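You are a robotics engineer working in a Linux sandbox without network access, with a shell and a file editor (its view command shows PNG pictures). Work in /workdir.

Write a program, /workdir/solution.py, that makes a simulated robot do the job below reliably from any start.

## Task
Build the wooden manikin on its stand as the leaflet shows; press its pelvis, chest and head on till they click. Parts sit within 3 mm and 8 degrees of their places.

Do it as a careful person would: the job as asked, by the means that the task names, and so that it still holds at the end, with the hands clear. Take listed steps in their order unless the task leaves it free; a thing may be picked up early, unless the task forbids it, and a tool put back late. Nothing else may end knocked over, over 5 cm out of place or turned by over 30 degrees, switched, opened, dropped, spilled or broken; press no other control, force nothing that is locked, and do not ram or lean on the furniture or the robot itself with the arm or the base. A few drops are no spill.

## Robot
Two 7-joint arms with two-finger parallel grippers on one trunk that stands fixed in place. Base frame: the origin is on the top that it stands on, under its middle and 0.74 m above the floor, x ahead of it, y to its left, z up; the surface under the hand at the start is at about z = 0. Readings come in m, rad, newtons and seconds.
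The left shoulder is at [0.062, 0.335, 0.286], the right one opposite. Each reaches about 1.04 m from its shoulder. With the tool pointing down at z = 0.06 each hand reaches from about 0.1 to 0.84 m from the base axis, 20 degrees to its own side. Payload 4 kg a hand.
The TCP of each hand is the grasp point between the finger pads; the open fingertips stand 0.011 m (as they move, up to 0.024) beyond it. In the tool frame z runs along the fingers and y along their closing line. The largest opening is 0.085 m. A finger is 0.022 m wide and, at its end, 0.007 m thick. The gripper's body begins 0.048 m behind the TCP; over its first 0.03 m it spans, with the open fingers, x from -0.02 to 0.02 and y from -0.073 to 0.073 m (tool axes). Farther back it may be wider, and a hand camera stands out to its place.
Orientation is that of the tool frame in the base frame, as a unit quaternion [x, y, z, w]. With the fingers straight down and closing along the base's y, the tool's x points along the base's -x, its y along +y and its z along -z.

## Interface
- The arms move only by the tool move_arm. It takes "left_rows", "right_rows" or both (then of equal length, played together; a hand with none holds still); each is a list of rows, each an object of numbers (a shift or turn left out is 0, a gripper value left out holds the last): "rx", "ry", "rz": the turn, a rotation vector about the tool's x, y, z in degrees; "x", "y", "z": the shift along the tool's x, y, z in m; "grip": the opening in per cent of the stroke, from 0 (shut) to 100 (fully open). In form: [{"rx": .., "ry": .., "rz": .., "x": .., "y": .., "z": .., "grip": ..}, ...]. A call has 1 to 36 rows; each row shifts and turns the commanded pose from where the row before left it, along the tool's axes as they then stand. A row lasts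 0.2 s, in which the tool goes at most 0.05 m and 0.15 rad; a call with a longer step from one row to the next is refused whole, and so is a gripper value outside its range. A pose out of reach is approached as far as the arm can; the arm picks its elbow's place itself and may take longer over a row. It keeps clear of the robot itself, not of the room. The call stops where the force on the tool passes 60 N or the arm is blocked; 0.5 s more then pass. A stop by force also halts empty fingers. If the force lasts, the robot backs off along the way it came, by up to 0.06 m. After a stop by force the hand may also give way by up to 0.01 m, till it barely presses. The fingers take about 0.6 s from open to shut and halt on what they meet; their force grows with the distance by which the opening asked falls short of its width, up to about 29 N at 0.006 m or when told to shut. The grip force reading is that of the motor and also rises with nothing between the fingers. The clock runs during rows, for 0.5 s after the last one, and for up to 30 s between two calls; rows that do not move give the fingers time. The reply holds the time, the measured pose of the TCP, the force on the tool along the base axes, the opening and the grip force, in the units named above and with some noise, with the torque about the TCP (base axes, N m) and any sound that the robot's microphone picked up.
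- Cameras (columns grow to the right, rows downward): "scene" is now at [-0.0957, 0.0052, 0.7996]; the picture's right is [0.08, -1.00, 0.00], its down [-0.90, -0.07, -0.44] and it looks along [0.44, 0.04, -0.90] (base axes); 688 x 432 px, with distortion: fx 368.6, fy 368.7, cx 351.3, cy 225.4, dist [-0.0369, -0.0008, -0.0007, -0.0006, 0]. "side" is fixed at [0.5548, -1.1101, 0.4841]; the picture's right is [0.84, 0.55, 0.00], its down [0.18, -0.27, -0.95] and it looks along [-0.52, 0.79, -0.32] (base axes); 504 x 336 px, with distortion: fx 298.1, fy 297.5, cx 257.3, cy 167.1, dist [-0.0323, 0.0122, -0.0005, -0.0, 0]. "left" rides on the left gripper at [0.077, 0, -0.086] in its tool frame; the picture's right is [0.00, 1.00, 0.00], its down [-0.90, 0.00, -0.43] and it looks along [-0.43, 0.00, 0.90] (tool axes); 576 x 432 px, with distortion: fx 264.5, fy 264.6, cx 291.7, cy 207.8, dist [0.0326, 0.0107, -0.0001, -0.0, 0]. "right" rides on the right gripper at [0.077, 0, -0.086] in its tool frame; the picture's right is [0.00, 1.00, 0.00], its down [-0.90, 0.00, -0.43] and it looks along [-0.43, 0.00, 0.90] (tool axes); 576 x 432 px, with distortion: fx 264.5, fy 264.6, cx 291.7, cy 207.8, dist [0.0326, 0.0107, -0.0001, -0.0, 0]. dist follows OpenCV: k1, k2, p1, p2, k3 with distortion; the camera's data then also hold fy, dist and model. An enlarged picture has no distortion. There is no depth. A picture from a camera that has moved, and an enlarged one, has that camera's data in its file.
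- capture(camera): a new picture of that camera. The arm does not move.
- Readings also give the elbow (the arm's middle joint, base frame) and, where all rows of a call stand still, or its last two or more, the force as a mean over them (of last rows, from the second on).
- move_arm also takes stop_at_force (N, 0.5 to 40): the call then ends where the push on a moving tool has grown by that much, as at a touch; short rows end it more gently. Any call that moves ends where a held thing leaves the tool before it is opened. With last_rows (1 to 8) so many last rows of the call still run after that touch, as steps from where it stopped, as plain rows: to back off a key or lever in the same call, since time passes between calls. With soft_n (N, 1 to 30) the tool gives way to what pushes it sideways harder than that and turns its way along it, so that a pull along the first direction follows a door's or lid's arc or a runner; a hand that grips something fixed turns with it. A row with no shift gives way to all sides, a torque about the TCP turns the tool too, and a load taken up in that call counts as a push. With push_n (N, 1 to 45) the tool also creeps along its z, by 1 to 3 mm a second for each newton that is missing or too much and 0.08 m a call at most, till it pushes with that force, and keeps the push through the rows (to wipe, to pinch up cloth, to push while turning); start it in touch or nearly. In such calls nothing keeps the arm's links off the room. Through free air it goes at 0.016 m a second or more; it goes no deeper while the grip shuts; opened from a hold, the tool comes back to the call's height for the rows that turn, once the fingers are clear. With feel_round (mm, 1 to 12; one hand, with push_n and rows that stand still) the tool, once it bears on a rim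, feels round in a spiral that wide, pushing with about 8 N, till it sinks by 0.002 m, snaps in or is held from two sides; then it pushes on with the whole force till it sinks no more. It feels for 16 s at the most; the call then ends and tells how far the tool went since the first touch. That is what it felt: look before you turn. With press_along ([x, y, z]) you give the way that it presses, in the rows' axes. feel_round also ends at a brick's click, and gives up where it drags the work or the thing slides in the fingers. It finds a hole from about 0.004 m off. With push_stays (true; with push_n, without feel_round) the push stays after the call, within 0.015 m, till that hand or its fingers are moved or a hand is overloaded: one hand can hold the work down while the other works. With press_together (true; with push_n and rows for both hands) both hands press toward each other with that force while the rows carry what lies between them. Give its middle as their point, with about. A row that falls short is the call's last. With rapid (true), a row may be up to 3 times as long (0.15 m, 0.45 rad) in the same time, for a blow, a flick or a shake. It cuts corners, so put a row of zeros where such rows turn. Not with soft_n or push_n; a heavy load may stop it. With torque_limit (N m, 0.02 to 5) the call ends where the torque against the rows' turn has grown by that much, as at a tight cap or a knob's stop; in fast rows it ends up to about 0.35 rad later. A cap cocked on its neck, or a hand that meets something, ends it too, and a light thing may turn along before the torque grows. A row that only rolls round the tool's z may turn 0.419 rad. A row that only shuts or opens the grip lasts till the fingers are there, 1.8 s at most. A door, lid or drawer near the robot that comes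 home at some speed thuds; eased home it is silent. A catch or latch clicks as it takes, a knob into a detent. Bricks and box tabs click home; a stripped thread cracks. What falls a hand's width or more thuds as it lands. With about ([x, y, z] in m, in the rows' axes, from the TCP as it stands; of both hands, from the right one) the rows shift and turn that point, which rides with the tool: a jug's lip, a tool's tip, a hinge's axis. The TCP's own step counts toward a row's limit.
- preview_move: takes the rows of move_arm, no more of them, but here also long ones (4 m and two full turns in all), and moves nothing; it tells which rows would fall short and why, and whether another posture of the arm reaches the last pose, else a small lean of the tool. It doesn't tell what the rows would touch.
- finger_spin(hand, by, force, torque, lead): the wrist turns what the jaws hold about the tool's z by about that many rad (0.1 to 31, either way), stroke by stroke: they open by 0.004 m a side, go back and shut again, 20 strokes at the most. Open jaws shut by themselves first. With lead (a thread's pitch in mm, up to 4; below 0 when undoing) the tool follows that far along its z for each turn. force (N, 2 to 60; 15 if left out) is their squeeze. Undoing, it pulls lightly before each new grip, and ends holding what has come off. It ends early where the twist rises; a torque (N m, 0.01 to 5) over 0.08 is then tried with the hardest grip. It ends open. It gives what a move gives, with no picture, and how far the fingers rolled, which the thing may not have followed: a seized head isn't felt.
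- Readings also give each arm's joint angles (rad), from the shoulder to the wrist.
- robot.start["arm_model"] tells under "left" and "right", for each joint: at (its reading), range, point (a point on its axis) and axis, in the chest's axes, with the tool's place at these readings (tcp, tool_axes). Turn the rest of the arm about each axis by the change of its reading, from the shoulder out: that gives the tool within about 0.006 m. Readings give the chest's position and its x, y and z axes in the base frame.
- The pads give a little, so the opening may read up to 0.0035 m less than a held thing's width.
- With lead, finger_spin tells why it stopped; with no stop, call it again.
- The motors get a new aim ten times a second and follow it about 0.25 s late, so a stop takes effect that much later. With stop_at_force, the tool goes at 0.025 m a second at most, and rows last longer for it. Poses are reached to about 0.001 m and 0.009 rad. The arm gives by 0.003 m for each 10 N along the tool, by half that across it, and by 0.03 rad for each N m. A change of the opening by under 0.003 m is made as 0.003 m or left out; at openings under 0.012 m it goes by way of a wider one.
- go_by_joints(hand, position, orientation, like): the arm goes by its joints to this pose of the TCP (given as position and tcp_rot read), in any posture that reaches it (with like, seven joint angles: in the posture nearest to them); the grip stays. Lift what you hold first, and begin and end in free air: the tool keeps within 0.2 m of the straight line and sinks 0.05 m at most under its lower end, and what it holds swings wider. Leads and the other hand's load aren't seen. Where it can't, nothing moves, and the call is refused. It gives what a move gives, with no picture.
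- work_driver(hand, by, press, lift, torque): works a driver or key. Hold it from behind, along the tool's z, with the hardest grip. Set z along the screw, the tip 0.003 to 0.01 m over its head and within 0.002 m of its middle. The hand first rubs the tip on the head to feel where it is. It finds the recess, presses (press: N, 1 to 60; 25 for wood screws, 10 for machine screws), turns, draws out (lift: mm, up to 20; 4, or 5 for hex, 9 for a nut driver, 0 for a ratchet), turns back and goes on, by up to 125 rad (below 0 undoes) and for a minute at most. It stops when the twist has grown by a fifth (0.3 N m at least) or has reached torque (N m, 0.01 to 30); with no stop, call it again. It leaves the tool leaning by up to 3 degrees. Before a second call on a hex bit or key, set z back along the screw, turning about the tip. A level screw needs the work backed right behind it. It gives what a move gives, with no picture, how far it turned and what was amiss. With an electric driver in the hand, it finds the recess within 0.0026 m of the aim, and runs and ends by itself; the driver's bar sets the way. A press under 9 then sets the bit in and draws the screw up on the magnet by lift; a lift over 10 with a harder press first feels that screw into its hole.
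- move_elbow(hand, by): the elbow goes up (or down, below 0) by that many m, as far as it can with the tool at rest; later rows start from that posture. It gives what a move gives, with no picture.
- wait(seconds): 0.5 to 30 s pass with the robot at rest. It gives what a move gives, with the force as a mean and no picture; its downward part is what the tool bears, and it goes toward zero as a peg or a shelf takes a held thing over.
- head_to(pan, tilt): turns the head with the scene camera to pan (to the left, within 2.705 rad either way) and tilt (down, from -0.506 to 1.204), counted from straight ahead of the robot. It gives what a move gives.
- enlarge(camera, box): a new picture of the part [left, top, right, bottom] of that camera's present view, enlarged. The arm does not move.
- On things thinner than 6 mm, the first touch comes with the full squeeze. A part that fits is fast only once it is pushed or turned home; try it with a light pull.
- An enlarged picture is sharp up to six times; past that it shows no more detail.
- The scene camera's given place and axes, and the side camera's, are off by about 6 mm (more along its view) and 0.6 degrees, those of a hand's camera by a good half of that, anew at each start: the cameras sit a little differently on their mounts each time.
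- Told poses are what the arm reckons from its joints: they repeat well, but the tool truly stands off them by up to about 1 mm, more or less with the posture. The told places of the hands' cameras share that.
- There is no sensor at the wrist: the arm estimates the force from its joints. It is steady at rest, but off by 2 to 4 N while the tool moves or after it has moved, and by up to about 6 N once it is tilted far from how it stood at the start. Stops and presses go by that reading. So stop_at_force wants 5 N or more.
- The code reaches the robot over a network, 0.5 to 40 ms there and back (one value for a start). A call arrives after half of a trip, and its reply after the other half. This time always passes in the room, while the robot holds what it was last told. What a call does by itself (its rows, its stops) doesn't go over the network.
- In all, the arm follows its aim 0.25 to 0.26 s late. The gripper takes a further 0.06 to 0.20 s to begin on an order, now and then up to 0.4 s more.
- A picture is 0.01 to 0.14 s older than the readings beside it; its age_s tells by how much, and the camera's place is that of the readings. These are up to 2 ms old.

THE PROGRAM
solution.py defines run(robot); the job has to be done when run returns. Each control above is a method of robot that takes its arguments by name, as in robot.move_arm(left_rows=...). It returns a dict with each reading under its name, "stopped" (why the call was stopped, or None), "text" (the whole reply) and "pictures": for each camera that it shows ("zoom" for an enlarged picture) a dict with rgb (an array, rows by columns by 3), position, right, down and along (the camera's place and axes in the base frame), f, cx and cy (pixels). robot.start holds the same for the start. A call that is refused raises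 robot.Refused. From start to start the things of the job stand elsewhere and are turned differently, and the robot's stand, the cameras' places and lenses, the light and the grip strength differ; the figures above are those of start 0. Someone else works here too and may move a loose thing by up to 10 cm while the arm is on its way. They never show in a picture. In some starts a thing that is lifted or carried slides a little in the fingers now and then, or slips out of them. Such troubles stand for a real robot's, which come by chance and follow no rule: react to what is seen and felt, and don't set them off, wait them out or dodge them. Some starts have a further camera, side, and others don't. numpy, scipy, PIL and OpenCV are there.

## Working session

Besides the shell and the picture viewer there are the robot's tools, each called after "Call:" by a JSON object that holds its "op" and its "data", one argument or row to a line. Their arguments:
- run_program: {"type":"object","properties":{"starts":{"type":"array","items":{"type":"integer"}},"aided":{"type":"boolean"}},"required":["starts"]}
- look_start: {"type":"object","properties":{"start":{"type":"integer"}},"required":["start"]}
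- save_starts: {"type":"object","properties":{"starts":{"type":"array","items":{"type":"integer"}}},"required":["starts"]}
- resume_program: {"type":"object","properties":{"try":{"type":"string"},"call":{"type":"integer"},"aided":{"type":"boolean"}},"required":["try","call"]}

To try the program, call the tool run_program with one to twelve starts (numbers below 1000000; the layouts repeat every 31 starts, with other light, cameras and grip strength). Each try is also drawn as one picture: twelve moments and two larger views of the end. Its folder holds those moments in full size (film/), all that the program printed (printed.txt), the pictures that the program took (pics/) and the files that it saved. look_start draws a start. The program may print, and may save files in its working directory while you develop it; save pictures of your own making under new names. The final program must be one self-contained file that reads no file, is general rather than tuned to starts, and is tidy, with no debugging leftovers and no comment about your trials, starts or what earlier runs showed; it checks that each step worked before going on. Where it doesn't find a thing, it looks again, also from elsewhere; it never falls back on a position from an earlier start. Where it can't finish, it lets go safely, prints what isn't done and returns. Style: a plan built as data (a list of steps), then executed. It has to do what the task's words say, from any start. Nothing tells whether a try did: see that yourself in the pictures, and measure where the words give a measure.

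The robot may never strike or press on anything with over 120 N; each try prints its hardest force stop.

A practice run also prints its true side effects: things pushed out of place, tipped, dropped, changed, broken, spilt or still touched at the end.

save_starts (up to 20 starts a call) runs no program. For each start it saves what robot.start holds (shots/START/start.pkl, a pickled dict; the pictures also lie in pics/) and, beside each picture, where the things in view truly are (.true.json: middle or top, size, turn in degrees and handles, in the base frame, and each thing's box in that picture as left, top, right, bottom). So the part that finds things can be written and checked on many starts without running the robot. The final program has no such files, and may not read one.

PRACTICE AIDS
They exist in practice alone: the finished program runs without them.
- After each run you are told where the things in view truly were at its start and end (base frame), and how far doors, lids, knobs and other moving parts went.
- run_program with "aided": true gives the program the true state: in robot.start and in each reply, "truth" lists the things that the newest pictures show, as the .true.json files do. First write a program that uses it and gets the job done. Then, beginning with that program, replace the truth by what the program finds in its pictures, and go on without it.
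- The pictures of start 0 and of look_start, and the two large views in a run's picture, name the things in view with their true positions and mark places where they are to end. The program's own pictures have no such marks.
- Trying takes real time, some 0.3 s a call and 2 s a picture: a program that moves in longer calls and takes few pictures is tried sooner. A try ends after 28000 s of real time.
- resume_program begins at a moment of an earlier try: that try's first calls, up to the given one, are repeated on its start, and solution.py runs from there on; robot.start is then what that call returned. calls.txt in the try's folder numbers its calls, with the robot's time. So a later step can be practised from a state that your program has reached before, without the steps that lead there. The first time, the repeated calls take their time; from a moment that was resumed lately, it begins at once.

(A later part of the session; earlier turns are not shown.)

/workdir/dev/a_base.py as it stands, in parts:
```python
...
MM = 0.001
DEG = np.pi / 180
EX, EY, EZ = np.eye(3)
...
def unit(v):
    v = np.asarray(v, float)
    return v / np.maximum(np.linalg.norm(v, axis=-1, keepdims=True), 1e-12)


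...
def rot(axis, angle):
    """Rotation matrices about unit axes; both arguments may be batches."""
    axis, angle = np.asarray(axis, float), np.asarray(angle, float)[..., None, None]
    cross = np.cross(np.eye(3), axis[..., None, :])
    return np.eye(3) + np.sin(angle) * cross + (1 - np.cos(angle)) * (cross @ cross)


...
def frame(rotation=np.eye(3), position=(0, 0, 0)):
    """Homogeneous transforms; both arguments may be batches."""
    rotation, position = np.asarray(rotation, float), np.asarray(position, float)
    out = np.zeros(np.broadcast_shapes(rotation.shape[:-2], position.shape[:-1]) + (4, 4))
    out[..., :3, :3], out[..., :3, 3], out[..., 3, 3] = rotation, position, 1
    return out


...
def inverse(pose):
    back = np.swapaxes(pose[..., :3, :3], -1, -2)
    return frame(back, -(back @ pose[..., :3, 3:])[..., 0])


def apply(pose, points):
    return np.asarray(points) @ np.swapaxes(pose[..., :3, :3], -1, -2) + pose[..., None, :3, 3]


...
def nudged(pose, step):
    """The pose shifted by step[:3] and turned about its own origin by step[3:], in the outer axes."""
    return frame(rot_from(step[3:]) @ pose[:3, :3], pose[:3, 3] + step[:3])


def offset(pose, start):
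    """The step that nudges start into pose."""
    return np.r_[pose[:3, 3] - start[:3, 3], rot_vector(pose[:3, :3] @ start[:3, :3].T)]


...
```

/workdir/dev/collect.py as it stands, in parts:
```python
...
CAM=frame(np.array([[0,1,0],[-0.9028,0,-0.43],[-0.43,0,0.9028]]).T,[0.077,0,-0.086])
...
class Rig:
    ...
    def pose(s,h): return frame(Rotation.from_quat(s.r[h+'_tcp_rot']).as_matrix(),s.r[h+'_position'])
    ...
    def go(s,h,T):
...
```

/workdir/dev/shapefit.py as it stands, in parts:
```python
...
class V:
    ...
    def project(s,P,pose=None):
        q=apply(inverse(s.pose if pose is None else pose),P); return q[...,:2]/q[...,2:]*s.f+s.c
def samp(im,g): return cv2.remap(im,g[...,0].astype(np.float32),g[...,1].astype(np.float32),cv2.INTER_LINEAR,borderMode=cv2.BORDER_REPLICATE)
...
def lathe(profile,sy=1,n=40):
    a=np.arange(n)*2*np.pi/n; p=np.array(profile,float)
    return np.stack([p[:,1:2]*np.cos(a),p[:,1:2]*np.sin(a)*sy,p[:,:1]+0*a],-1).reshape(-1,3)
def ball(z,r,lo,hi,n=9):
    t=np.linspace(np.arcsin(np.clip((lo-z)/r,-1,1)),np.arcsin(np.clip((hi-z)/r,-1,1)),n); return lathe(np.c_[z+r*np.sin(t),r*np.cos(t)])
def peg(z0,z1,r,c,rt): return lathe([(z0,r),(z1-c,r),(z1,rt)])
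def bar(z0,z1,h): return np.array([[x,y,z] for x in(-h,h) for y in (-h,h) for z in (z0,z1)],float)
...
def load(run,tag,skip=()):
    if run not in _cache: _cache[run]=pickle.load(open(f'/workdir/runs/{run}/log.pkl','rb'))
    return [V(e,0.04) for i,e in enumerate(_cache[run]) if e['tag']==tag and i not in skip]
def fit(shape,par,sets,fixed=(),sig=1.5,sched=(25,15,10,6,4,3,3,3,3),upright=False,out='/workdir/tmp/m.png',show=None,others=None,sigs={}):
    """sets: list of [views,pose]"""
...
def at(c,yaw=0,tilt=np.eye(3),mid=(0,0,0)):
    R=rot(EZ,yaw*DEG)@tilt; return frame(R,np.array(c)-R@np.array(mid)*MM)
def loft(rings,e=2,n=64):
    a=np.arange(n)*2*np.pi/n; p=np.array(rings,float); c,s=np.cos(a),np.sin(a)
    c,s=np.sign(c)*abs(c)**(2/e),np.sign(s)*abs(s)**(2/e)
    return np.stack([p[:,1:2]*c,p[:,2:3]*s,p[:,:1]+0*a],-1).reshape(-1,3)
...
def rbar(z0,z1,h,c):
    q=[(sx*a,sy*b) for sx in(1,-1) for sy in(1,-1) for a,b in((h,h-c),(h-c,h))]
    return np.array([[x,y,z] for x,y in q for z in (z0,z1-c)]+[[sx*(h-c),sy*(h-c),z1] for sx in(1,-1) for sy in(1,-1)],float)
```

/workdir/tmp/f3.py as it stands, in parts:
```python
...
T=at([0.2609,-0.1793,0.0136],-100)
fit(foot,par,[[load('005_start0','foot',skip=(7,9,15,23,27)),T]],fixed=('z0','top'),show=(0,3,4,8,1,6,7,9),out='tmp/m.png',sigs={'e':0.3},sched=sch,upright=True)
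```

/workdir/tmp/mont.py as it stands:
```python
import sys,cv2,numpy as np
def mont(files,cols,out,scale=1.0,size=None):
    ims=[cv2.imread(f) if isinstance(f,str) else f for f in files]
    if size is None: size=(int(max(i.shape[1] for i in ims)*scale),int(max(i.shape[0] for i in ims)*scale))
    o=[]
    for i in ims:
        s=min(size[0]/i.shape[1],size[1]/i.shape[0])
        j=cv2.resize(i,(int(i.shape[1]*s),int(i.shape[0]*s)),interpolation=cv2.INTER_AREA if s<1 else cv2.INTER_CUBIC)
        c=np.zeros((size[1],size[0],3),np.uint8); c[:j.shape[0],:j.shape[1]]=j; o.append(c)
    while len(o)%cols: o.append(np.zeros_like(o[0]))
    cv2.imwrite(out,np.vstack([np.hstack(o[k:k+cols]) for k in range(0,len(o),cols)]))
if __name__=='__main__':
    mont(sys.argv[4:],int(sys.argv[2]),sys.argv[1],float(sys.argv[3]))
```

View /workdir/tmp/m.png

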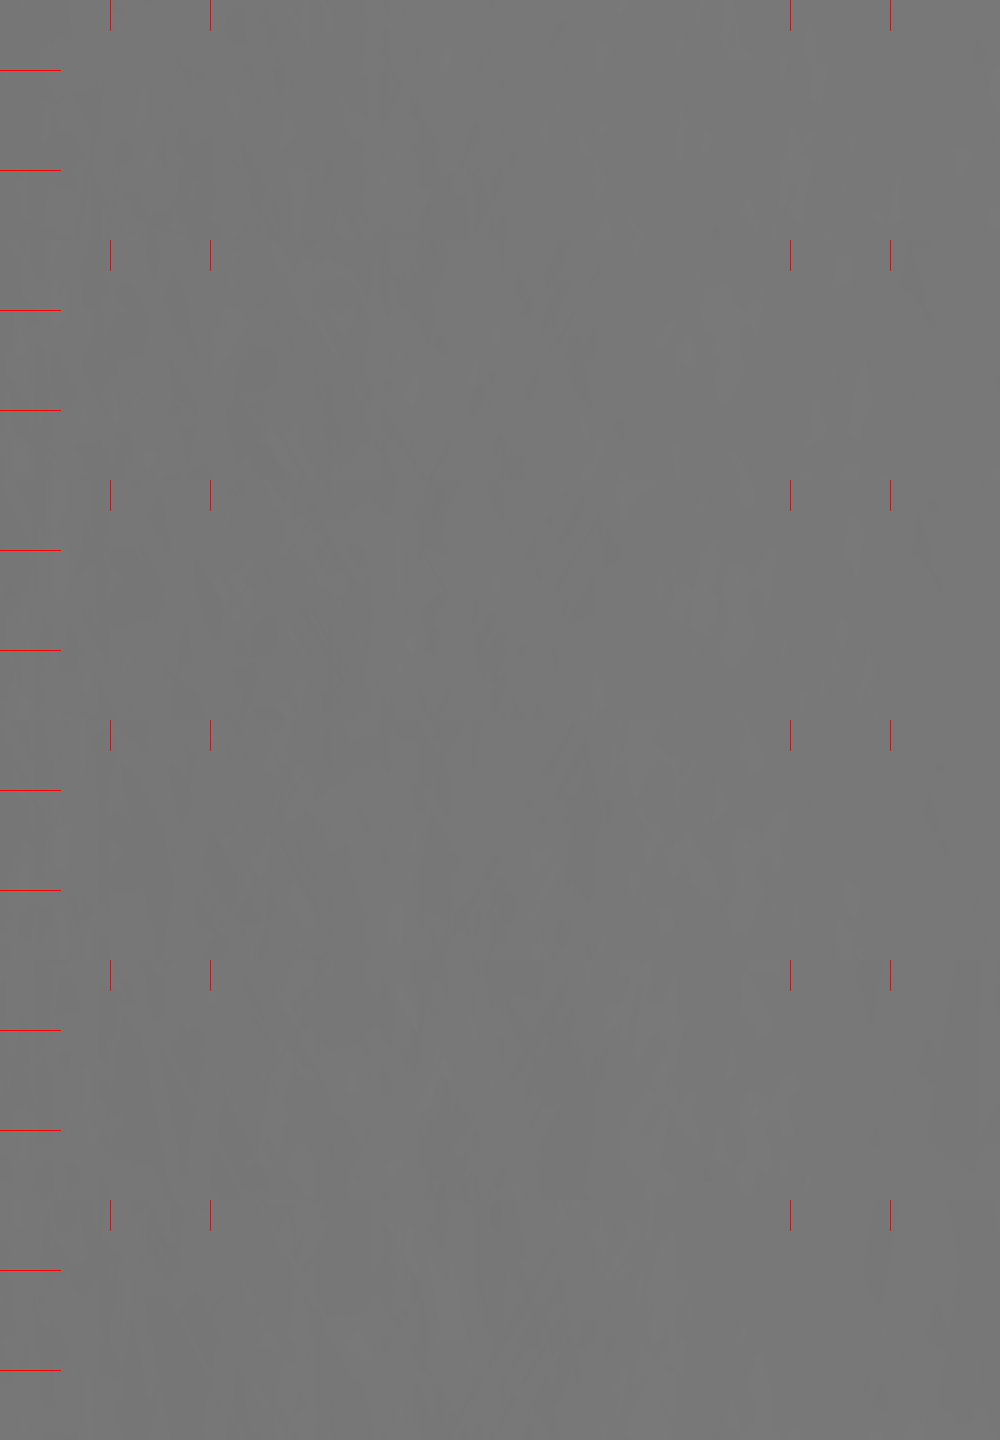

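```bash
cd /workdir; cat > tmp/f4.py <<'E'
import sys; sys.path.insert(0,'/workdir/dev')
from shapefit import *
Vs=load('004_start0','stand')
G=[cv2.GaussianBlur(v.rgb.astype(np.float32).mean(2),(0,0),0.8) for v in Vs]
a=np.linspace(0,2*np.pi,90,endpoint=False)
def ell(x):
    T=frame(rot(EZ,x[3]),x[:3]*MM)
    return np.concatenate([apply(T,np.c_[s*x[4]+x[6]*np.cos(a),-10+x[7]*np.sin(a),0*a]*MM) for s in (1,-1)]).reshape(2,-1,3),T
x=np.array([250,40,12,-np.pi/2,17,0,11,24.])
base=[v.pose.copy() for v in Vs]
for reach in (12,8,4,3,3,3,3):
    obs=[]
    for v,g in zip(Vs,G):
        U=v.project(ell(x)[0]); t=unit(np.roll(U,-1,1)-np.roll(U,1,1)); N=np.stack([t[...,1],-t[...,0]],-1).reshape(-1,2); U=U.reshape(-1,2)
        st=np.arange(-reach-3,reach+3.1,0.5); p=samp(g,U[:,None]+st[:,None]*N[:,None])
        r=np.minimum(p[:,6:-6]-p[:,:-12],p[:,6:-6]-p[:,12:]); k=r.argmax(1)+6; n=np.arange(len(U)); ok=r.max(1)>15
        w=np.maximum(0,p[n[:,None],k[:,None]+np.arange(-4,5)]-(p[n,k]-r.max(1)*0.7)[:,None]); d=st[k]+(w@np.arange(-4,5)*0.5)/(w.sum(1)+1e-9)
        obs.append((U+d[:,None]*N,N,ok))
    f=lambda x:np.r_[np.concatenate([np.sum((v.project(ell(x)[0]).reshape(-1,2)-U)*N,1)[ok] for v,(U,N,ok) in zip(Vs,obs)]),x[5]]
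    s=least_squares(f,x,loss='cauchy',f_scale=0.5); x=s.x; print(x,np.degrees(x[3]),np.median(abs(s.fun)),len(s.fun))
    if reach<4:
        ds=[]
        for v,b,(U,N,ok) in zip(Vs,base,obs):
            E=ell(x)[0]
            r=least_squares(lambda d:np.r_[np.sum((v.project(E,nudged(b,np.r_[d*MM,0,0,0])).reshape(-1,2)-U)*N,1)[ok],d*2],np.zeros(3),loss='cauchy',f_scale=0.5)
            v.pose=nudged(b,np.r_[r.x*MM,0,0,0]); ds.append(r.x)
print(np.array(ds))
T=ell(x)[1]
ims=[]
for z in (0,4,5,6,7,8):
    gx,gy=np.meshgrid(np.arange(-25,25,0.05),np.arange(-6,6,0.05))
    P=apply(T,np.stack([gx,gy,0*gx+z],-1).reshape(-1,3)*MM)
    S=np.array([samp(g,v.project(P).reshape(*gx.shape,2)) for v,g in zip(Vs,G)])
    S/=np.median(S,axis=(1,2),keepdims=True)
    im=cv2.cvtColor(np.clip(np.median(S,0)*160,0,255).astype(np.uint8),cv2.COLOR_GRAY2BGR)
    for xx in (-19.5,-14.5,0,14.5,19.5): cv2.line(im,(int((xx+25)*20),0),(int((xx+25)*20),60),(0,0,255))
    for yy in (-2.5,0,2.5): cv2.line(im,(0,int((yy+6)*20)),(100,int((yy+6)*20)),(0,0,255))
    ims.append(im)
cv2.imwrite('tmp/a.png',np.vstack(ims))
pickle.dump((T,[v.pose for v in Vs]),open('tmp/stand0.pkl','wb'))
# overlay of a guess
ims=[]
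for i in (0,1,3,5,9,11,12,8):
    v=Vs[i]; k=3
    im=cv2.resize(np.clip(v.rgb[:,:,::-1]*2.2,0,255).astype(np.uint8),None,fx=k,fy=k,interpolation=cv2.INTER_CUBIC)
    for P in (bar(0,7,2.3)+[17,0,0],bar(0,7,2.3)+[-17,0,0],lathe([(0,2),(160,2)])):
        uv=(v.project(apply(T,P*MM))+0.5)*k-0.5
        cv2.polylines(im,[np.round(cv2.convexHull(uv.astype(np.float32))*16).astype(np.int32)],True,(0,0,255),1,cv2.LINE_AA,4)
    c=((v.project(T[None,:3,3])[0]+.5)*k).astype(int)
    ims.append(im[c[1]-200:c[1]+200,c[0]-220:c[0]+220])
mont(ims,4,'tmp/m.png')
E
python tmp/f4.py
```

```text
[250.1   40.67  10.49  -1.57  16.91  -0.    10.61  23.48] -89.89093230490484 0.4284628188076889 2241
[250.08  40.67  10.49  -1.57  16.91   0.    10.61  23.54] -89.94811090002601 0.40612853272050164 2243
[250.08  40.67  10.49  -1.57  16.91   0.    10.61  23.54] -89.94802101083634 0.4068685424631663 2242
[250.08  40.67  10.49  -1.57  16.91   0.    10.61  23.54] -89.94793797931844 0.40739897056200436 2243
[250.08  40.65  10.49  -1.57  16.91   0.    10.61  23.54] -90.03608526590111 0.0334133937869084 2238
[250.08  40.65  10.49  -1.57  16.91   0.    10.61  23.54] -90.03733062457282 0.03340993902575485 2239
[250.08  40.65  10.49  -1.57  16.91   0.    10.61  23.54] -90.03723557422724 0.03336833677388682 2239
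[[-0.14 -0.15  0.1 ]
 [ 0.02  0.32 -0.04]
 [-0.22  0.02  0.03]
 [-0.12 -0.17 -0.15]
 [ 0.13 -0.11 -0.04]
 [ 0.51  0.1   0.17]
 [ 0.26  0.35  0.45]
 [ 0.14  0.5   0.25]
 [-0.11  0.24 -0.01]
 [-0.18  0.1  -0.14]
 [-0.26 -0.13 -0.11]
 [ 0.05  0.01 -0.  ]
 [ 0.34 -0.05 -0.12]]
```

View /workdir/tmp/m.png

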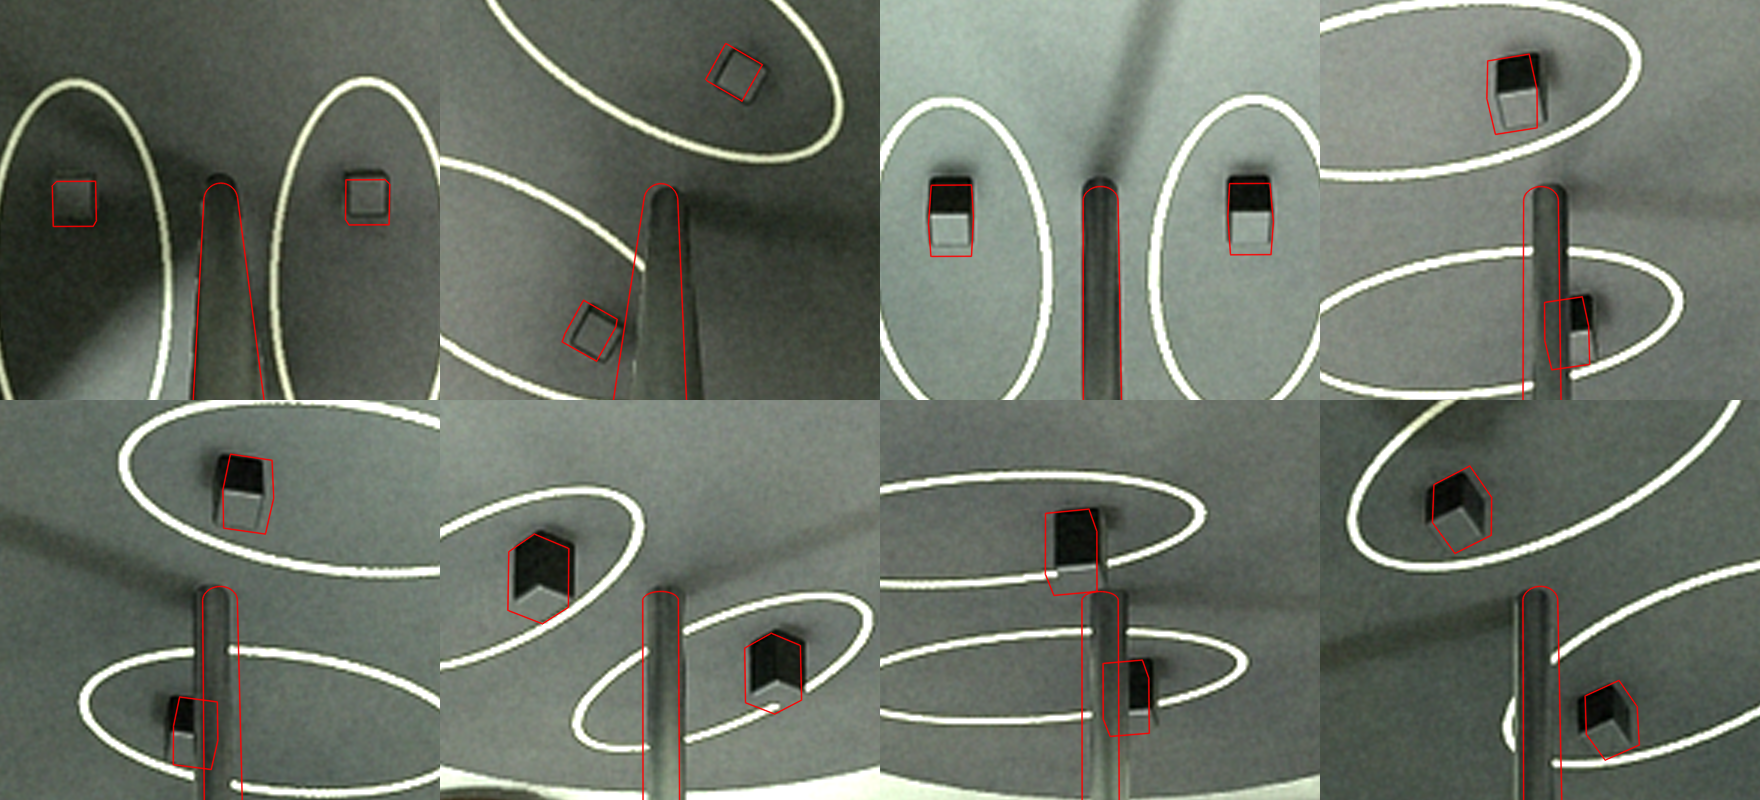

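View /workdir/tmp/a.png

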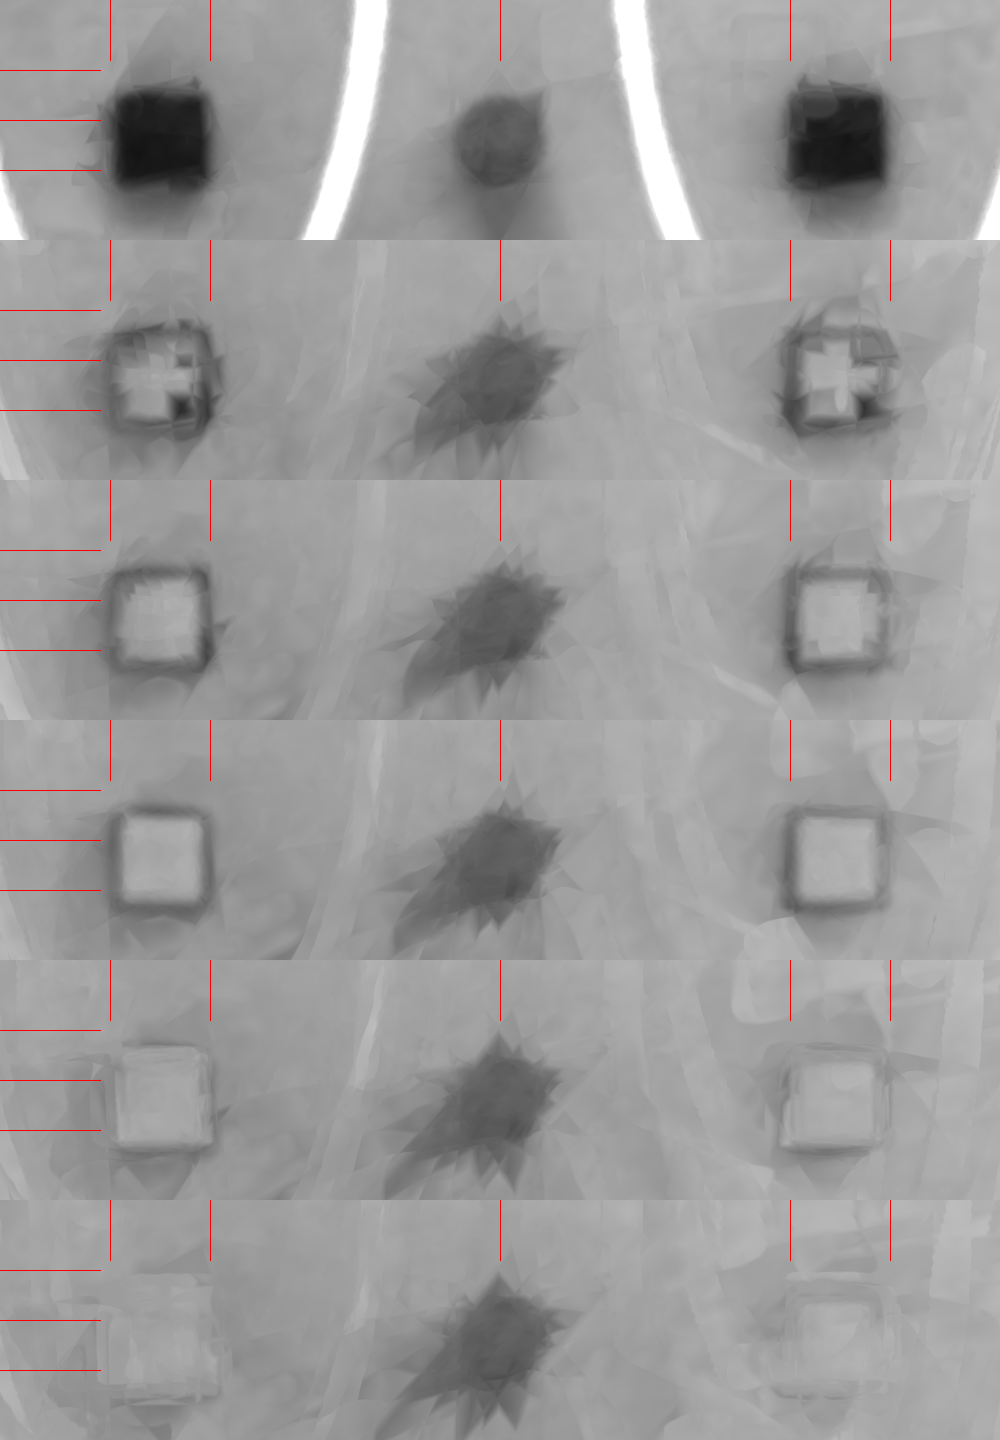

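```bash
cd /workdir; cat > tmp/f5.py <<'E'
import sys; sys.path.insert(0,'/workdir/dev')
from shapefit import *
import io,contextlib
sch=(40,30,20,12,8,6,4,3,3,3)
def rect(sets,z,sign,half=(25,10),k=20):
    Vs,T=sets
    gx,gy=np.meshgrid(np.arange(-half[0],half[0],1/k),np.arange(-half[1],half[1],1/k))
    P=apply(T,np.stack([gx,gy,0*gx+z],-1).reshape(-1,3)*MM)
    c=[(sign*unit(v.pose[:3,3]-T[:3,3])@T[:3,2]) for v in Vs]
    out=[]
    for i in np.argsort(c)[::-1][:3]:
        v=Vs[i]; im=samp(v.rgb[:,:,::-1].copy(),v.project(P).reshape(*gx.shape,2)); im=np.clip(im*(170/np.percentile(im,90)),0,255).astype(np.uint8)
        for xx in range(-half[0],half[0]): cv2.line(im,((xx+half[0])*k,half[1]*k-(6 if xx%5==0 else 2)),((xx+half[0])*k,half[1]*k+(6 if xx%5==0 else 2)),(255,255,0))
        cv2.putText(im,f'{np.degrees(np.arccos(c[i])):.0f}',(5,20),0,0.6,(0,0,255),2)
        out.append(im)
    return out
S=[[load('004_start0','head'),at([0.344,0.3945,0.014],0,rot(EZ,140*DEG)@rot(EY,80*DEG),(0,0,22))]]
fit(lambda s:[lathe([(0,6.41),(4,9.41),(12,12.68),(23.9,14.68),(32.8,13.71),(39.8,9.74),(43.3,3.97),(43.8,0)])*s],dict(s=1),S,out=None,sched=sch,sig=0.01)
a=rect(S[0],0,-1,(7,7))
S=[[load('005_start0','chest'),at([0.4302,-0.2547,0.0165],-97,rot(EX,84*DEG),(0,0,35.5))]]
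def chest(s):
    o=[loft([(0,15.75,9.62),(4,19.8,12.1),(20,24.84,15.08),(36,27.9,16.73),(46,26.81,16.0),(53,19.83,12.05)],2.6),ball(55.15,7.76,53,59.9),peg(59.9,71.2,2.84,1.23,1.73)]
    for q in (1,-1): o+=[ball(38,8.86,29.2,38)+[q*37.9,0,0],rbar(38,46.5,2.6,0.3)+[q*37.9,0,0],lathe([(q*24,4.06),(q*34,4.06)])[:,[2,1,0]]+[0,0,33.1]]
    return [p*s for p in o]
fit(chest,dict(s=1),S,out=None,sched=sch,sig=0.01)
a+=rect(S[0],0,-1,(7,7))
S=[[load('004_start0','pelvis'),at([0.288,0.2365,0.027],97,rot(EX,99*DEG),(0,0,31.5))]]
fit(lambda s:[s*loft([(0,25.85,14.21),(4,28.83,15.89),(12,28.84,15.89),(23,25.85,14.25),(31,20.92,11.51),(33,16.84,9.41)],2.58),s*rbar(33,62.8,2.96,0.3)],dict(s=1),S,out=None,sched=sch,sig=0.01)
b=rect(S[0],0,-1,(24,7))[:2]
S=[[load('004_start0','waist'),at([0.163,0.005,0.0])]]
fit(lambda s:[s*ball(9.25,15.3,0,18.2)],dict(s=1),S,out=None,sched=sch,sig=0.01,upright=True)
c=rect(S[0],18.2,1,(7,7))
mont([np.hstack(a),np.hstack(b),np.hstack(c)],1,'tmp/m.png')
E
python tmp/f5.py | grep -v pose; python - <<'E'
import json,collections
d=collections.defaultdict(list)
for s in range(16):
    seen={}
    for c in ('scene','left','right','side'):
        try: th=json.load(open(f'/workdir/shots/{s}/pics/000_{c}.true.json'))['things']
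        except: continue
        for t in th:
            if t['name'].startswith('manikin') and 'leaflet' not in t['name']: seen[tuple(t['centre'])]=t
    for t in seen.values(): d[t['name']].append((t['tilt'],round(t['centre'][2]*1000)))
for k,v in d.items(): print(k,sorted(collections.Counter(v).items()))
E
```

```text
n 3115 mad 0.161 out 0.012 dv [0.12 0.14 0.11 0.04 0.04 0.03]
s=1.00
n 2995 mad 0.204 out 0.05 dv [0.14 0.13 0.1  0.05 0.07 0.05]
s=1.00
n 2928 mad 0.143 out 0.022 dv [0.13 0.1  0.13 0.06 0.07 0.03]
s=1.00
n 1190 mad 0.211 out 0.037 dv [0.13 0.22 0.16 0.1  0.05 0.05]
s=1.00
manikin foot [((0, 16), 25), ((0, 30), 6), ((97, 7), 1)]
manikin shin [((0, 36), 26), ((0, 50), 5), ((105, 14), 1)]
manikin thigh [((0, 36), 20), ((0, 50), 9), ((87, 11), 2)]
manikin waist [((0, 9), 13), ((0, 23), 1), ((33, 15), 1)]
manikin upper arm [((1, 14), 1), ((12, 8), 19), ((12, 21), 1), ((12, 22), 4), ((15, 21), 1), ((16, 21), 1), ((21, 21), 2), ((25, 15), 1), ((47, 21), 1), ((135, 11), 1)]
manikin forearm [((0, 52), 32)]
manikin pelvis [((99, 13), 10), ((99, 27), 4), ((108, 13), 1), ((112, 15), 1)]
manikin chest [((83, 17), 1), ((83, 31), 1), ((84, 17), 13), ((84, 31), 1)]
manikin head [((80, 14), 12), ((80, 28), 2), ((82, 14), 2)]
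manikin stand [((0, 86), 1)]
```

View /workdir/tmp/m.png

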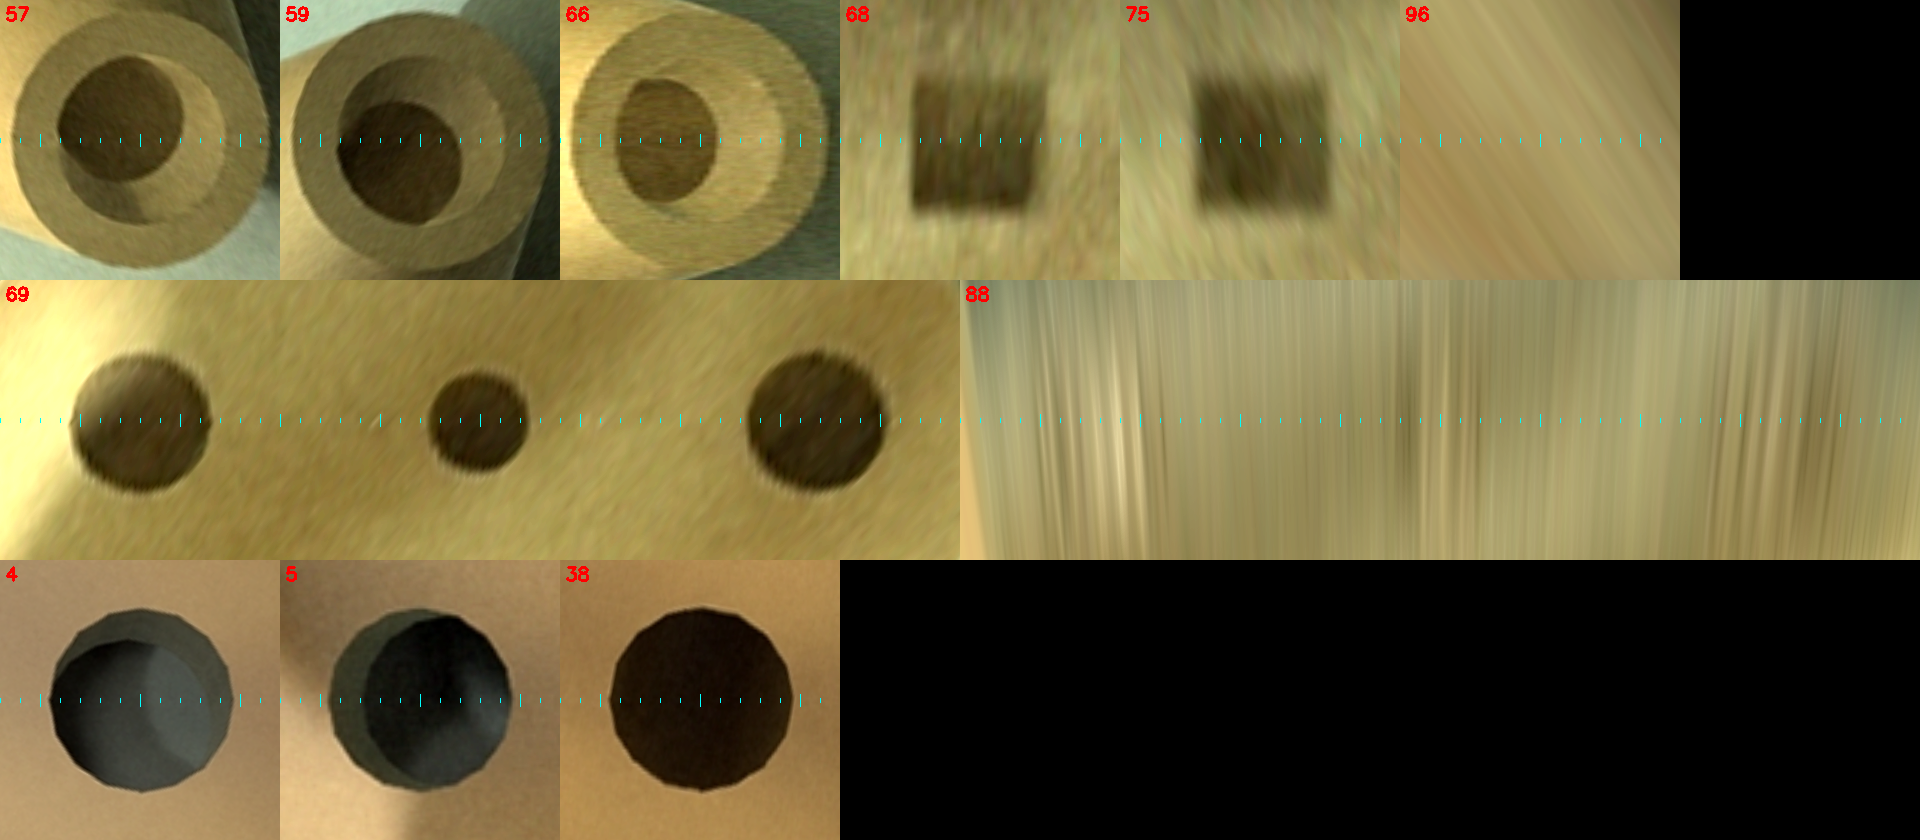

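```bash
cd /workdir; cat dev/x0.py | head -40; cat > solution.py <<'E'
import sys,json
sys.path.insert(0,'/workdir/dev')
from collect import *
def told(p): return frame(Rotation.from_matrix(np.c_[p['right'],p['down'],p['along']]).as_matrix(),p['position'])
def run(robot):
    things=json.load(open('/workdir/shots/0/pics/000_scene.true.json'))['things'][:15]
    g=Rig(robot,things,[0.25,0.04])
    out=open('out.txt','w')
    g.go('right',frame(rot(EZ,-0.6)@rot(EY,np.pi),[0.35,-0.6,0.38]))
    h='left'
    def exact():
        p=robot.capture(camera=h)['pictures'][h]; return told(p)@inverse(CAM)
    def step(T,d,n=1,**kw):
        v=T[:3,:3].T@d[:3]/n; w=np.degrees(T[:3,:3].T@d[3:])/n
        g.r=robot.move_arm(left_rows=[dict(x=v[0],y=v[1],z=v[2],rx=w[0],ry=w[1],rz=w[2])]*n,**kw)
    for R in (rot(EY,np.pi),rot(EZ,1.3)@rot(EY,np.pi+0.7),rot(EZ,np.pi)@rot(EY,np.pi+0.7)):
        if not g.go(h,frame(R,[0.3,0.12,0.28])): continue
        for mode in ('open','closed','still'):
            T=exact(); goal=nudged(T,np.r_[0.001,-0.0007,0,0,0,0]) if mode!='open' else T
            print(mode,file=out)
            for i in range(10):
                e=offset(goal,T); d=e*0.8 if mode!='open' else e*0
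                d[2]=-0.001 if mode!='still' else 0
                step(T,d); T=exact()
                print((offset(T,goal)*1000).round(2),(offset(g.pose(h),T)*1000).round(1),g.r['left_contact_force'],g.r['t'],file=out)
            step(T,np.r_[0,0,0.01,0,0,0])
    out.close()
E
```

```text
import numpy as np, time, os, pickle
from scipy.spatial.transform import Rotation as Rot
np.set_printoptions(precision=4,suppress=True,linewidth=200)
def T(R=None,p=None):
    M=np.eye(4)
    if R is not None: M[:3,:3]=R
    if p is not None: M[:3,3]=p
    return M
def inv(M): return T(M[:3,:3].T,-M[:3,:3].T@M[:3,3])
def pose(r,h): return T(Rot.from_quat(r[h+'_tcp_rot']).as_matrix(),r[h+'_position'])
def toolR(yaw,tx=0,ty=0):
    return (Rot.from_euler('z',yaw,degrees=True)*Rot.from_euler('y',180,degrees=True)*Rot.from_rotvec(np.radians([tx,ty,0]))).as_matrix()
def rows(A,B,step=0.045,rot=0.14):
    d=B[:3,3]-A[:3,3]; rv=Rot.from_matrix(A[:3,:3].T@B[:3,:3]).as_rotvec()
    n=max(1,int(np.ceil(max(np.linalg.norm(d)/step,np.linalg.norm(rv)/rot))))
    out=[];R=A[:3,:3]
    for i in range(n):
        s=R.T@d/n; w=np.degrees(rv/n)
        out.append(dict(x=float(s[0]),y=float(s[1]),z=float(s[2]),rx=float(w[0]),ry=float(w[1]),rz=float(w[2])))
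        R=R@Rot.from_rotvec(rv/n).as_matrix()
    return out
def err(A,B):
    return (A[:3,3]-B[:3,3])*1000, np.degrees(Rot.from_matrix(A[:3,:3]@B[:3,:3].T).as_rotvec())
def campose(p): return T(np.c_[p['right'],p['down'],p['along']],p['position'])
```

Call:
{"op": "run_program", "data": {
  "starts": [0]
}}

```text
start 0: the program ran to its end; ended at 96 s after 207 calls; force stops 0; side effects: none; picture: runs/007_start0/film.png
truly, at the start (base frame, m): manikin foot middle [0.119, 0.218, 0.016], turned -93.0 degrees; manikin shin middle [0.16, 0.354, 0.036], turned 27.0 degrees; manikin thigh middle [0.436, 0.01, 0.036], turned 178.0 degrees; manikin foot middle [0.252, -0.178, 0.03], turned -100.0 degrees; manikin shin middle [0.375, -0.266, 0.036], turned -169.0 degrees; manikin thigh middle [0.138, -0.178, 0.036], turned -170.0 degrees; manikin waist middle [0.163, 0.005, 0.009], turned -112.0 degrees; manikin upper arm middle [0.43, 0.202, 0.008], turned -179.0 degrees; manikin forearm middle [0.27, -0.145, 0.052], turned -93.0 degrees; manikin upper arm middle [0.233, -0.308, 0.008], turned 137.0 degrees; manikin forearm middle [0.267, -0.215, 0.052], turned -93.0 degrees; manikin pelvis middle [0.287, 0.236, 0.027], turned 97.0 degrees; manikin chest middle [0.431, -0.255, 0.017], turned -97.0 degrees; manikin head middle [0.343, 0.394, 0.014], turned 33.0 degrees; manikin leaflet middle [0.597, 0.043, 0.133], turned -90.0 degrees; ball and cone sketch middle [0.41, -0.63, 0.053], turned -90.0 degrees
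truly, at the end (base frame, m): manikin foot middle [0.119, 0.218, 0.016], turned -93.0 degrees; manikin shin middle [0.16, 0.354, 0.036], turned 27.0 degrees; manikin thigh middle [0.436, 0.01, 0.036], turned 178.0 degrees; manikin foot middle [0.252, -0.178, 0.03], turned -100.0 degrees; manikin shin middle [0.375, -0.266, 0.036], turned -169.0 degrees; manikin thigh middle [0.138, -0.178, 0.036], turned -170.0 degrees; manikin waist middle [0.163, 0.005, 0.009], turned -112.0 degrees; manikin upper arm middle [0.43, 0.202, 0.008], turned -179.0 degrees; manikin forearm middle [0.27, -0.145, 0.052], turned -93.0 degrees; manikin upper arm middle [0.233, -0.308, 0.008], turned 137.0 degrees; manikin forearm middle [0.267, -0.215, 0.052], turned -93.0 degrees; manikin pelvis middle [0.287, 0.236, 0.027], turned 97.0 degrees; manikin chest middle [0.431, -0.255, 0.017], turned -97.0 degrees; manikin head middle [0.343, 0.394, 0.014], turned 33.0 degrees; manikin stand middle [0.25, 0.04, 0.086], turned -90.0 degrees; peg board middle [0.239, 0.238, 0.021], turned -94.0 degrees
right 1.7 None dq 0.021 [-0.2 -0.1 -0.2  1.9 -0.6  5.2]
left 4.7 None dq 0.035 [ 0.1 -0.5  0.2 -0.   0.  -2. ]
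left 34.4 None dq 0.064 [ 0.2  0.3 -0.1 -1.7  3.3 -2.1]
left 64.8 None dq 0.05 [-0.5 -0.1 -0.4  1.3 -2.8  2.6]
left 68.8 None dq 0.037 [-0.4  0.3 -0.1  0.7  2.1 -1.9]
```

```bash
cd /workdir; cat runs/007_start0/out.txt | sed 's/  */ /g' | awk -F'\\] \\[' '{print $1 "]  " $3}'
```

```text
open]  
[ 0.03 -0.3 -1.08 0.07 -0.31 -0.1 ]  0.3, 0.9, 1.7] 6.5
[-0.3 -0.06 -1.8 0.08 0.04 0.38]  0.3, 0.6, 1.8] 7.3
[-0.18 0.14 -3.08 0.19 -0.22 0.3 ]  -0.2, 0.6, 1.7] 8.1
[-0.06 0.04 -4.07 0.17 -0.45 0.35]  -0.2, 0.4, 2.0] 8.9
[-0.19 0. -5.29 0.05 -0.09 -0. ]  0.3, 0.5, 1.9] 9.7
[-0.18 -0. -5.29 0. -0.18 -0.02]  0.4, 0.6, 1.8] 10.4
[-0.08 -0.21 -6.69 -0.05 -0.18 -0.02]  0.0, 0.0, 1.8] 11.2
[-0.08 0. -7.78 0.05 -0.22 -0. ]  -0.1, 0.3, 1.8] 12.0
[-0.01 -0.38 -9.01 0.07 0.13 0.12]  0.1, -0.1, 1.8] 12.8
[-0.19 0.02 -9.99 0.07 -0.09 0.17]  0.0, 0.4, 1.9] 13.6
closed]  
[ 0.11 -0.33 -1.48 0.92 1.07 -0.1 ]  -0.3, 0.5, -0.1] 15.1
[ 0.12 -0.43 -2.57 0.85 0.89 -0.08]  -0.5, 0.4, 0.1] 15.9
[ 0.1 0.66 -3.59 0.73 1.17 0.01]  -0.8, -0.4, 1.0] 16.7
[ 0.22 -0.43 -4.48 0.99 0.98 -0.2 ]  -0.6, 0.6, 1.0] 17.5
[-0.78 -0.33 -5.78 1.22 0.98 -0.51]  -0.4, 1.1, 1.1] 18.3
[-0.07 0.56 -6.47 0.71 0.85 -0.05]  -0.4, 0.9, 1.7] 19.0
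[ 0.13 0.24 -7.52 -4.11 -4.96 -0.14]  -0.4, 0.8, 1.8] 19.8
[ 0.13 0.22 -8.51 -4.42 -5.05 -0.05]  -0.5, 0.5, 2.1] 20.6
[ 0.44 -0.01 -9.42 3.63 4.2 -0.28]  -1.2, 0.5, 1.8] 21.4
[ -0.49 0.05 -10.45 4.18 4.52 -0.16]  -0.4, 0.3, 1.6] 22.2
still]  
[-0.05 -0.11 -0.44 1.04 0.58 -0.04]  0.2, 1.3, 0.0] 23.7
[ 0.04 -0.13 -0.11 -4.11 -5.05 0.28]  -0.1, 0.7, 1.0] 24.5
[ 0.04 -0.13 -0.01 -4.13 -5.15 0.33]  -0.1, 0.6, 1.1] 25.3
[ 0.26 -0.18 0.2 3.71 3.93 0. ]  -0.6, 0.1, 1.4] 26.1
[ 0.24 -0.17 -0.01 3.88 4.11 -0.02]  -0.6, 0.2, 1.4] 26.9
[-0.15 -0.36 -0.2 -4.15 -5.19 -0.05]  -0.5, 0.7, 1.4] 27.6
[ 0.03 0.9 -0.12 -4.65 -4.96 0.05]  -0.4, 0.6, 1.4] 28.4
[0.05 0.03 0.19 3.67 4.02 0.19]  -1.0, 0.8, 1.9] 29.2
[0.14 0.04 0.09 3.6 4.13 0.34]  -1.0, 0.8, 1.9] 30.0
[ 0. -0.14 -0.22 -1.7 -2.33 0.09]  -0.9, 0.5, 1.2] 30.8
open]  
[ 0.22 -0.1 -1.4 0.02 -0.18 0.24]  -2.2, 0.4, -0.2] 36.2
[-0.03 -0.16 -2.2 -0.51 0.23 0.03]  -2.0, 0.5, 0.0] 37.0
[ 0.18 -1.09 -3.4 0.07 0.21 0.02]  -1.3, 0.0, 0.5] 37.8
[ 0.11 -1.08 -3.4 0.2 -0.07 0.05]  -1.2, 0.2, 0.9] 38.5
[-0.07 -1.23 -4.3 -0.3 0.57 -0.02]  -0.7, -0.1, 1.0] 39.3
[ 0.08 -1.12 -5.5 -0.15 0.15 0.02]  0.0, -0.1, 1.1] 40.1
[-0.02 -1.11 -6.5 -0.08 0.16 0.35]  0.6, 0.2, 1.8] 40.9
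[-0.05 -1.11 -7.7 -0.09 0.44 0.48]  0.1, 0.4, 1.2] 41.7
[ 0.06 -1.13 -8.7 -0.22 0.33 0.33]  0.3, 0.1, 1.4] 42.5
[-0.14 -1.15 -9.7 -0.41 0.3 0.19]  0.4, 0.7, 1.9] 43.2
closed]  
[-0.14 -0.58 -1. -0.68 2.1 -0.42]  -0.9, 0.2, 1.1] 44.8
[-0.03 0.66 -2.1 -1.18 1.13 -0.04]  -0.9, -0.1, 1.0] 45.6
[-0.3 -0.66 -3.2 -0.48 -6.09 -0.67]  -0.9, -0.1, 0.8] 46.4
[-0.1 0.56 -4.37 8.3 2.63 -0.36]  -1.1, -0.3, 0.5] 47.1
[-0.14 -0.31 -5.4 -0.99 2.07 -0.27]  -1.7, 0.3, 1.3] 47.9
[-0.19 0.72 -6.3 -0.69 1.64 -0.06]  -1.7, -0.4, 1.5] 48.7
[ 0.82 -0.19 -7.59 -0. -6.43 8.52]  -2.3, -0.3, 2.0] 49.5
[-0.27 -0.35 -8.4 -0.47 2.34 0.01]  -1.2, 0.0, 2.3] 50.2
[ 0.14 -0.24 -9.5 -0.38 2.28 -0.04]  -0.8, -0.1, 1.8] 51.0
[ -0.15 0.41 -10.4 -0.77 3. 1.18]  -0.8, -0.1, 1.8] 51.8
still]  
[ 0.38 -0.01 -0. -0.93 1.03 -0.55]  0.0, 1.1, 0.1] 53.4
[ 0.03 -0.01 -0.19 -0.1 -7.2 -0.44]  0.0, 0.7, -0.1] 54.1
[ 0.11 0.02 0.1 -0.69 0.75 -0.41]  -0.5, 0.7, -0.2] 54.9
[ 0.06 0.01 -0. -0.78 1.21 -0.58]  -0.5, 0.7, -0.2] 55.7
[ 0.07 0.01 -0. -0.79 1.1 -0.61]  -0.5, 0.7, -0.1] 56.5
[ 0.07 0.01 -0. -0.79 1.1 -0.61]  -0.5, 0.7, -0.2] 57.3
[-0.81 -0.1 -0.1 -0.83 0.94 -0.71]  -0.3, 0.6, -0.3] 58.1
[ 0.57 -0. -0.1 -0.89 1.13 -0.61]  -0.8, 0.3, -0.9] 58.9
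[ 0.55 0. -0.1 -0.86 1.28 -0.51]  -0.7, 0.4, -0.9] 59.6
[-1.19 -0.15 -0.18 5.6 -3.54 -0.43]  -1.0, 0.3, -1.0] 60.4
open]  
[-0.23 0.13 -0.8 0.22 0.22 -0.18]  1.1, 1.2, 0.0] 70.7
[-0.09 0.16 -1.8 0.52 -0.12 -0.1 ]  1.0, 1.0, -0.2] 71.5
[-0.2 0.14 -1.9 0.31 -0. -0.02]  1.1, 1.0, 0.5] 72.3
[-0.19 -0.06 -3.2 0.31 -0.12 -0.02]  0.7, 1.2, 0.5] 73.1
[-0.24 -0.06 -4.5 0.36 0.31 0.04]  0.5, 1.4, 0.2] 73.9
[ 0.9 0.06 -5.5 0.56 0.82 0.01]  0.2, 1.2, 1.0] 74.7
[ 0.87 0.22 -6.8 0.21 0.29 -0.04]  0.1, 1.2, 1.2] 75.5
[ 0.75 -0.1 -7.9 0.03 0.41 0.15]  0.2, 1.3, 1.3] 76.2
[ 0.99 0.02 -8.7 0.14 0.1 0.11]  0.7, 2.1, 1.5] 77.0
[ 0.73 0.08 -9.8 0.68 -0.22 -0.53]  0.5, 2.0, 1.4] 77.8
closed]  
[ 0.16 0.57 -1.4 0.59 0.34 -0.22]  -0.9, 2.5, 0.7] 79.4
[-0.09 0.48 -2.1 0.72 -0.1 -0.42]  -0.4, 2.5, 1.4] 80.2
[ 0.06 -0.45 -3.4 0.46 0.34 -0.34]  -0.5, 2.3, 1.7] 81.0
[ 0.12 -0.75 -4.5 0.42 0.66 -0.1 ]  -1.0, 2.4, 2.1] 81.7
[-0.09 0.44 -5.7 0.36 -0.07 -0.01]  -1.5, 1.6, 1.8] 82.5
[ 0.1 0.37 -6.5 0.56 0.02 -0.34]  -1.1, 1.2, 1.9] 83.3
[ 0.09 -0.56 -7.9 0.38 0.12 -0.21]  -1.3, 1.4, 2.4] 84.1
[-0.84 0.08 -7.9 -0.19 -0.48 -1.24]  -0.1, 0.3, 2.5] 84.8
[ 0.39 0.12 -9.3 0.22 0.05 0.33]  -0.6, 1.4, 2.0] 85.6
[ 0.1 -0.04 -10.2 0.49 0.02 -0.65]  -0.6, 1.2, 1.8] 86.4
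still]  
[-0.17 -0.27 -0.2 1.13 0.63 -0.51]  -1.7, 1.1, 0.4] 88.0
[-0.26 -0.17 -0.2 1.1 0.53 -0.62]  -1.6, 1.1, 0.4] 88.7
[-0.3 0.35 -0.42 -3.74 -6.1 4.21]  -1.5, 1.3, 0.7] 89.5
[-0.37 0.33 -0.62 -3.97 -5.48 4.48]  -1.4, 1.2, 0.8] 90.3
[ 0.73 -0.69 -0.38 3.43 4.12 -4.19]  -0.3, 1.5, -0.1] 91.1
[ 0.07 0.09 -0.68 -3.43 3.71 3.02]  -1.0, 1.9, -0.2] 91.9
[-0.06 0.17 -0.59 -2.8 3.11 2.03]  -1.0, 1.8, -0.3] 92.7
[ 0.07 -0.09 -0.31 3.48 -3.2 -3.41]  -1.6, 2.0, 0.5] 93.4
[-0.14 0.03 -0.71 3.65 -3.12 -3.59]  -1.5, 1.9, 0.6] 94.2
[-0.27 -0.02 -0.81 -5.18 -3.73 4.73]  -1.1, 1.7, 0.3] 95.0
```

```bash
cd /workdir; cat > solution.py <<'E'
import sys,json
sys.path.insert(0,'/workdir/dev')
from collect import *
def told(p): return frame(Rotation.from_matrix(np.c_[p['right'],p['down'],p['along']]).as_matrix(),p['position'])
def run(robot):
    things=json.load(open('/workdir/shots/0/pics/000_scene.true.json'))['things'][:15]
    g=Rig(robot,things,[0.25,0.04])
    out=open('out.txt','w')
    h='left'
    def exact():
        p=robot.capture(camera=h)['pictures'][h]; return told(p)@inverse(CAM)
    def step(T,d,n=1,**kw):
        v=T[:3,:3].T@d[:3]/n; w=np.degrees(T[:3,:3].T@d[3:])/n
        g.r=robot.move_arm(left_rows=[dict(x=v[0],y=v[1],z=v[2],rx=w[0],ry=w[1],rz=w[2])]*n,**kw)
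    rng=np.random.default_rng(0)
    for R in (rot(EZ,1.3)@rot(EY,np.pi+0.7),):
        if not g.go(h,frame(R,[0.3,0.12,0.28])): continue
        T0=exact(); C=T0; T=T0
        for mode,amp,ramp,n,kw in (('one',3,0,1,{}),('one',8,0,1,{}),('rot',4,40,1,{}),('two',8,0,3,{}),('force',4,0,1,dict(stop_at_force=20)),('soft',3,0,1,dict(soft_n=20))):
            print(mode,file=out)
            for i in range(8):
                s=(-1)**i
                d=np.r_[s*rng.uniform(0.4,1,3)*amp,s*rng.uniform(0.4,1,3)*ramp]*MM
                step(C,d,n,**kw); C=nudged(C,d); T1=exact()
                print((d*1000).round(2),'moved',(offset(T1,T)*1000).round(2),'err',(offset(T1,C)*1000).round(2),g.r['t'],file=out); T=T1
    out.close()
E
```

```text
(no output)
```

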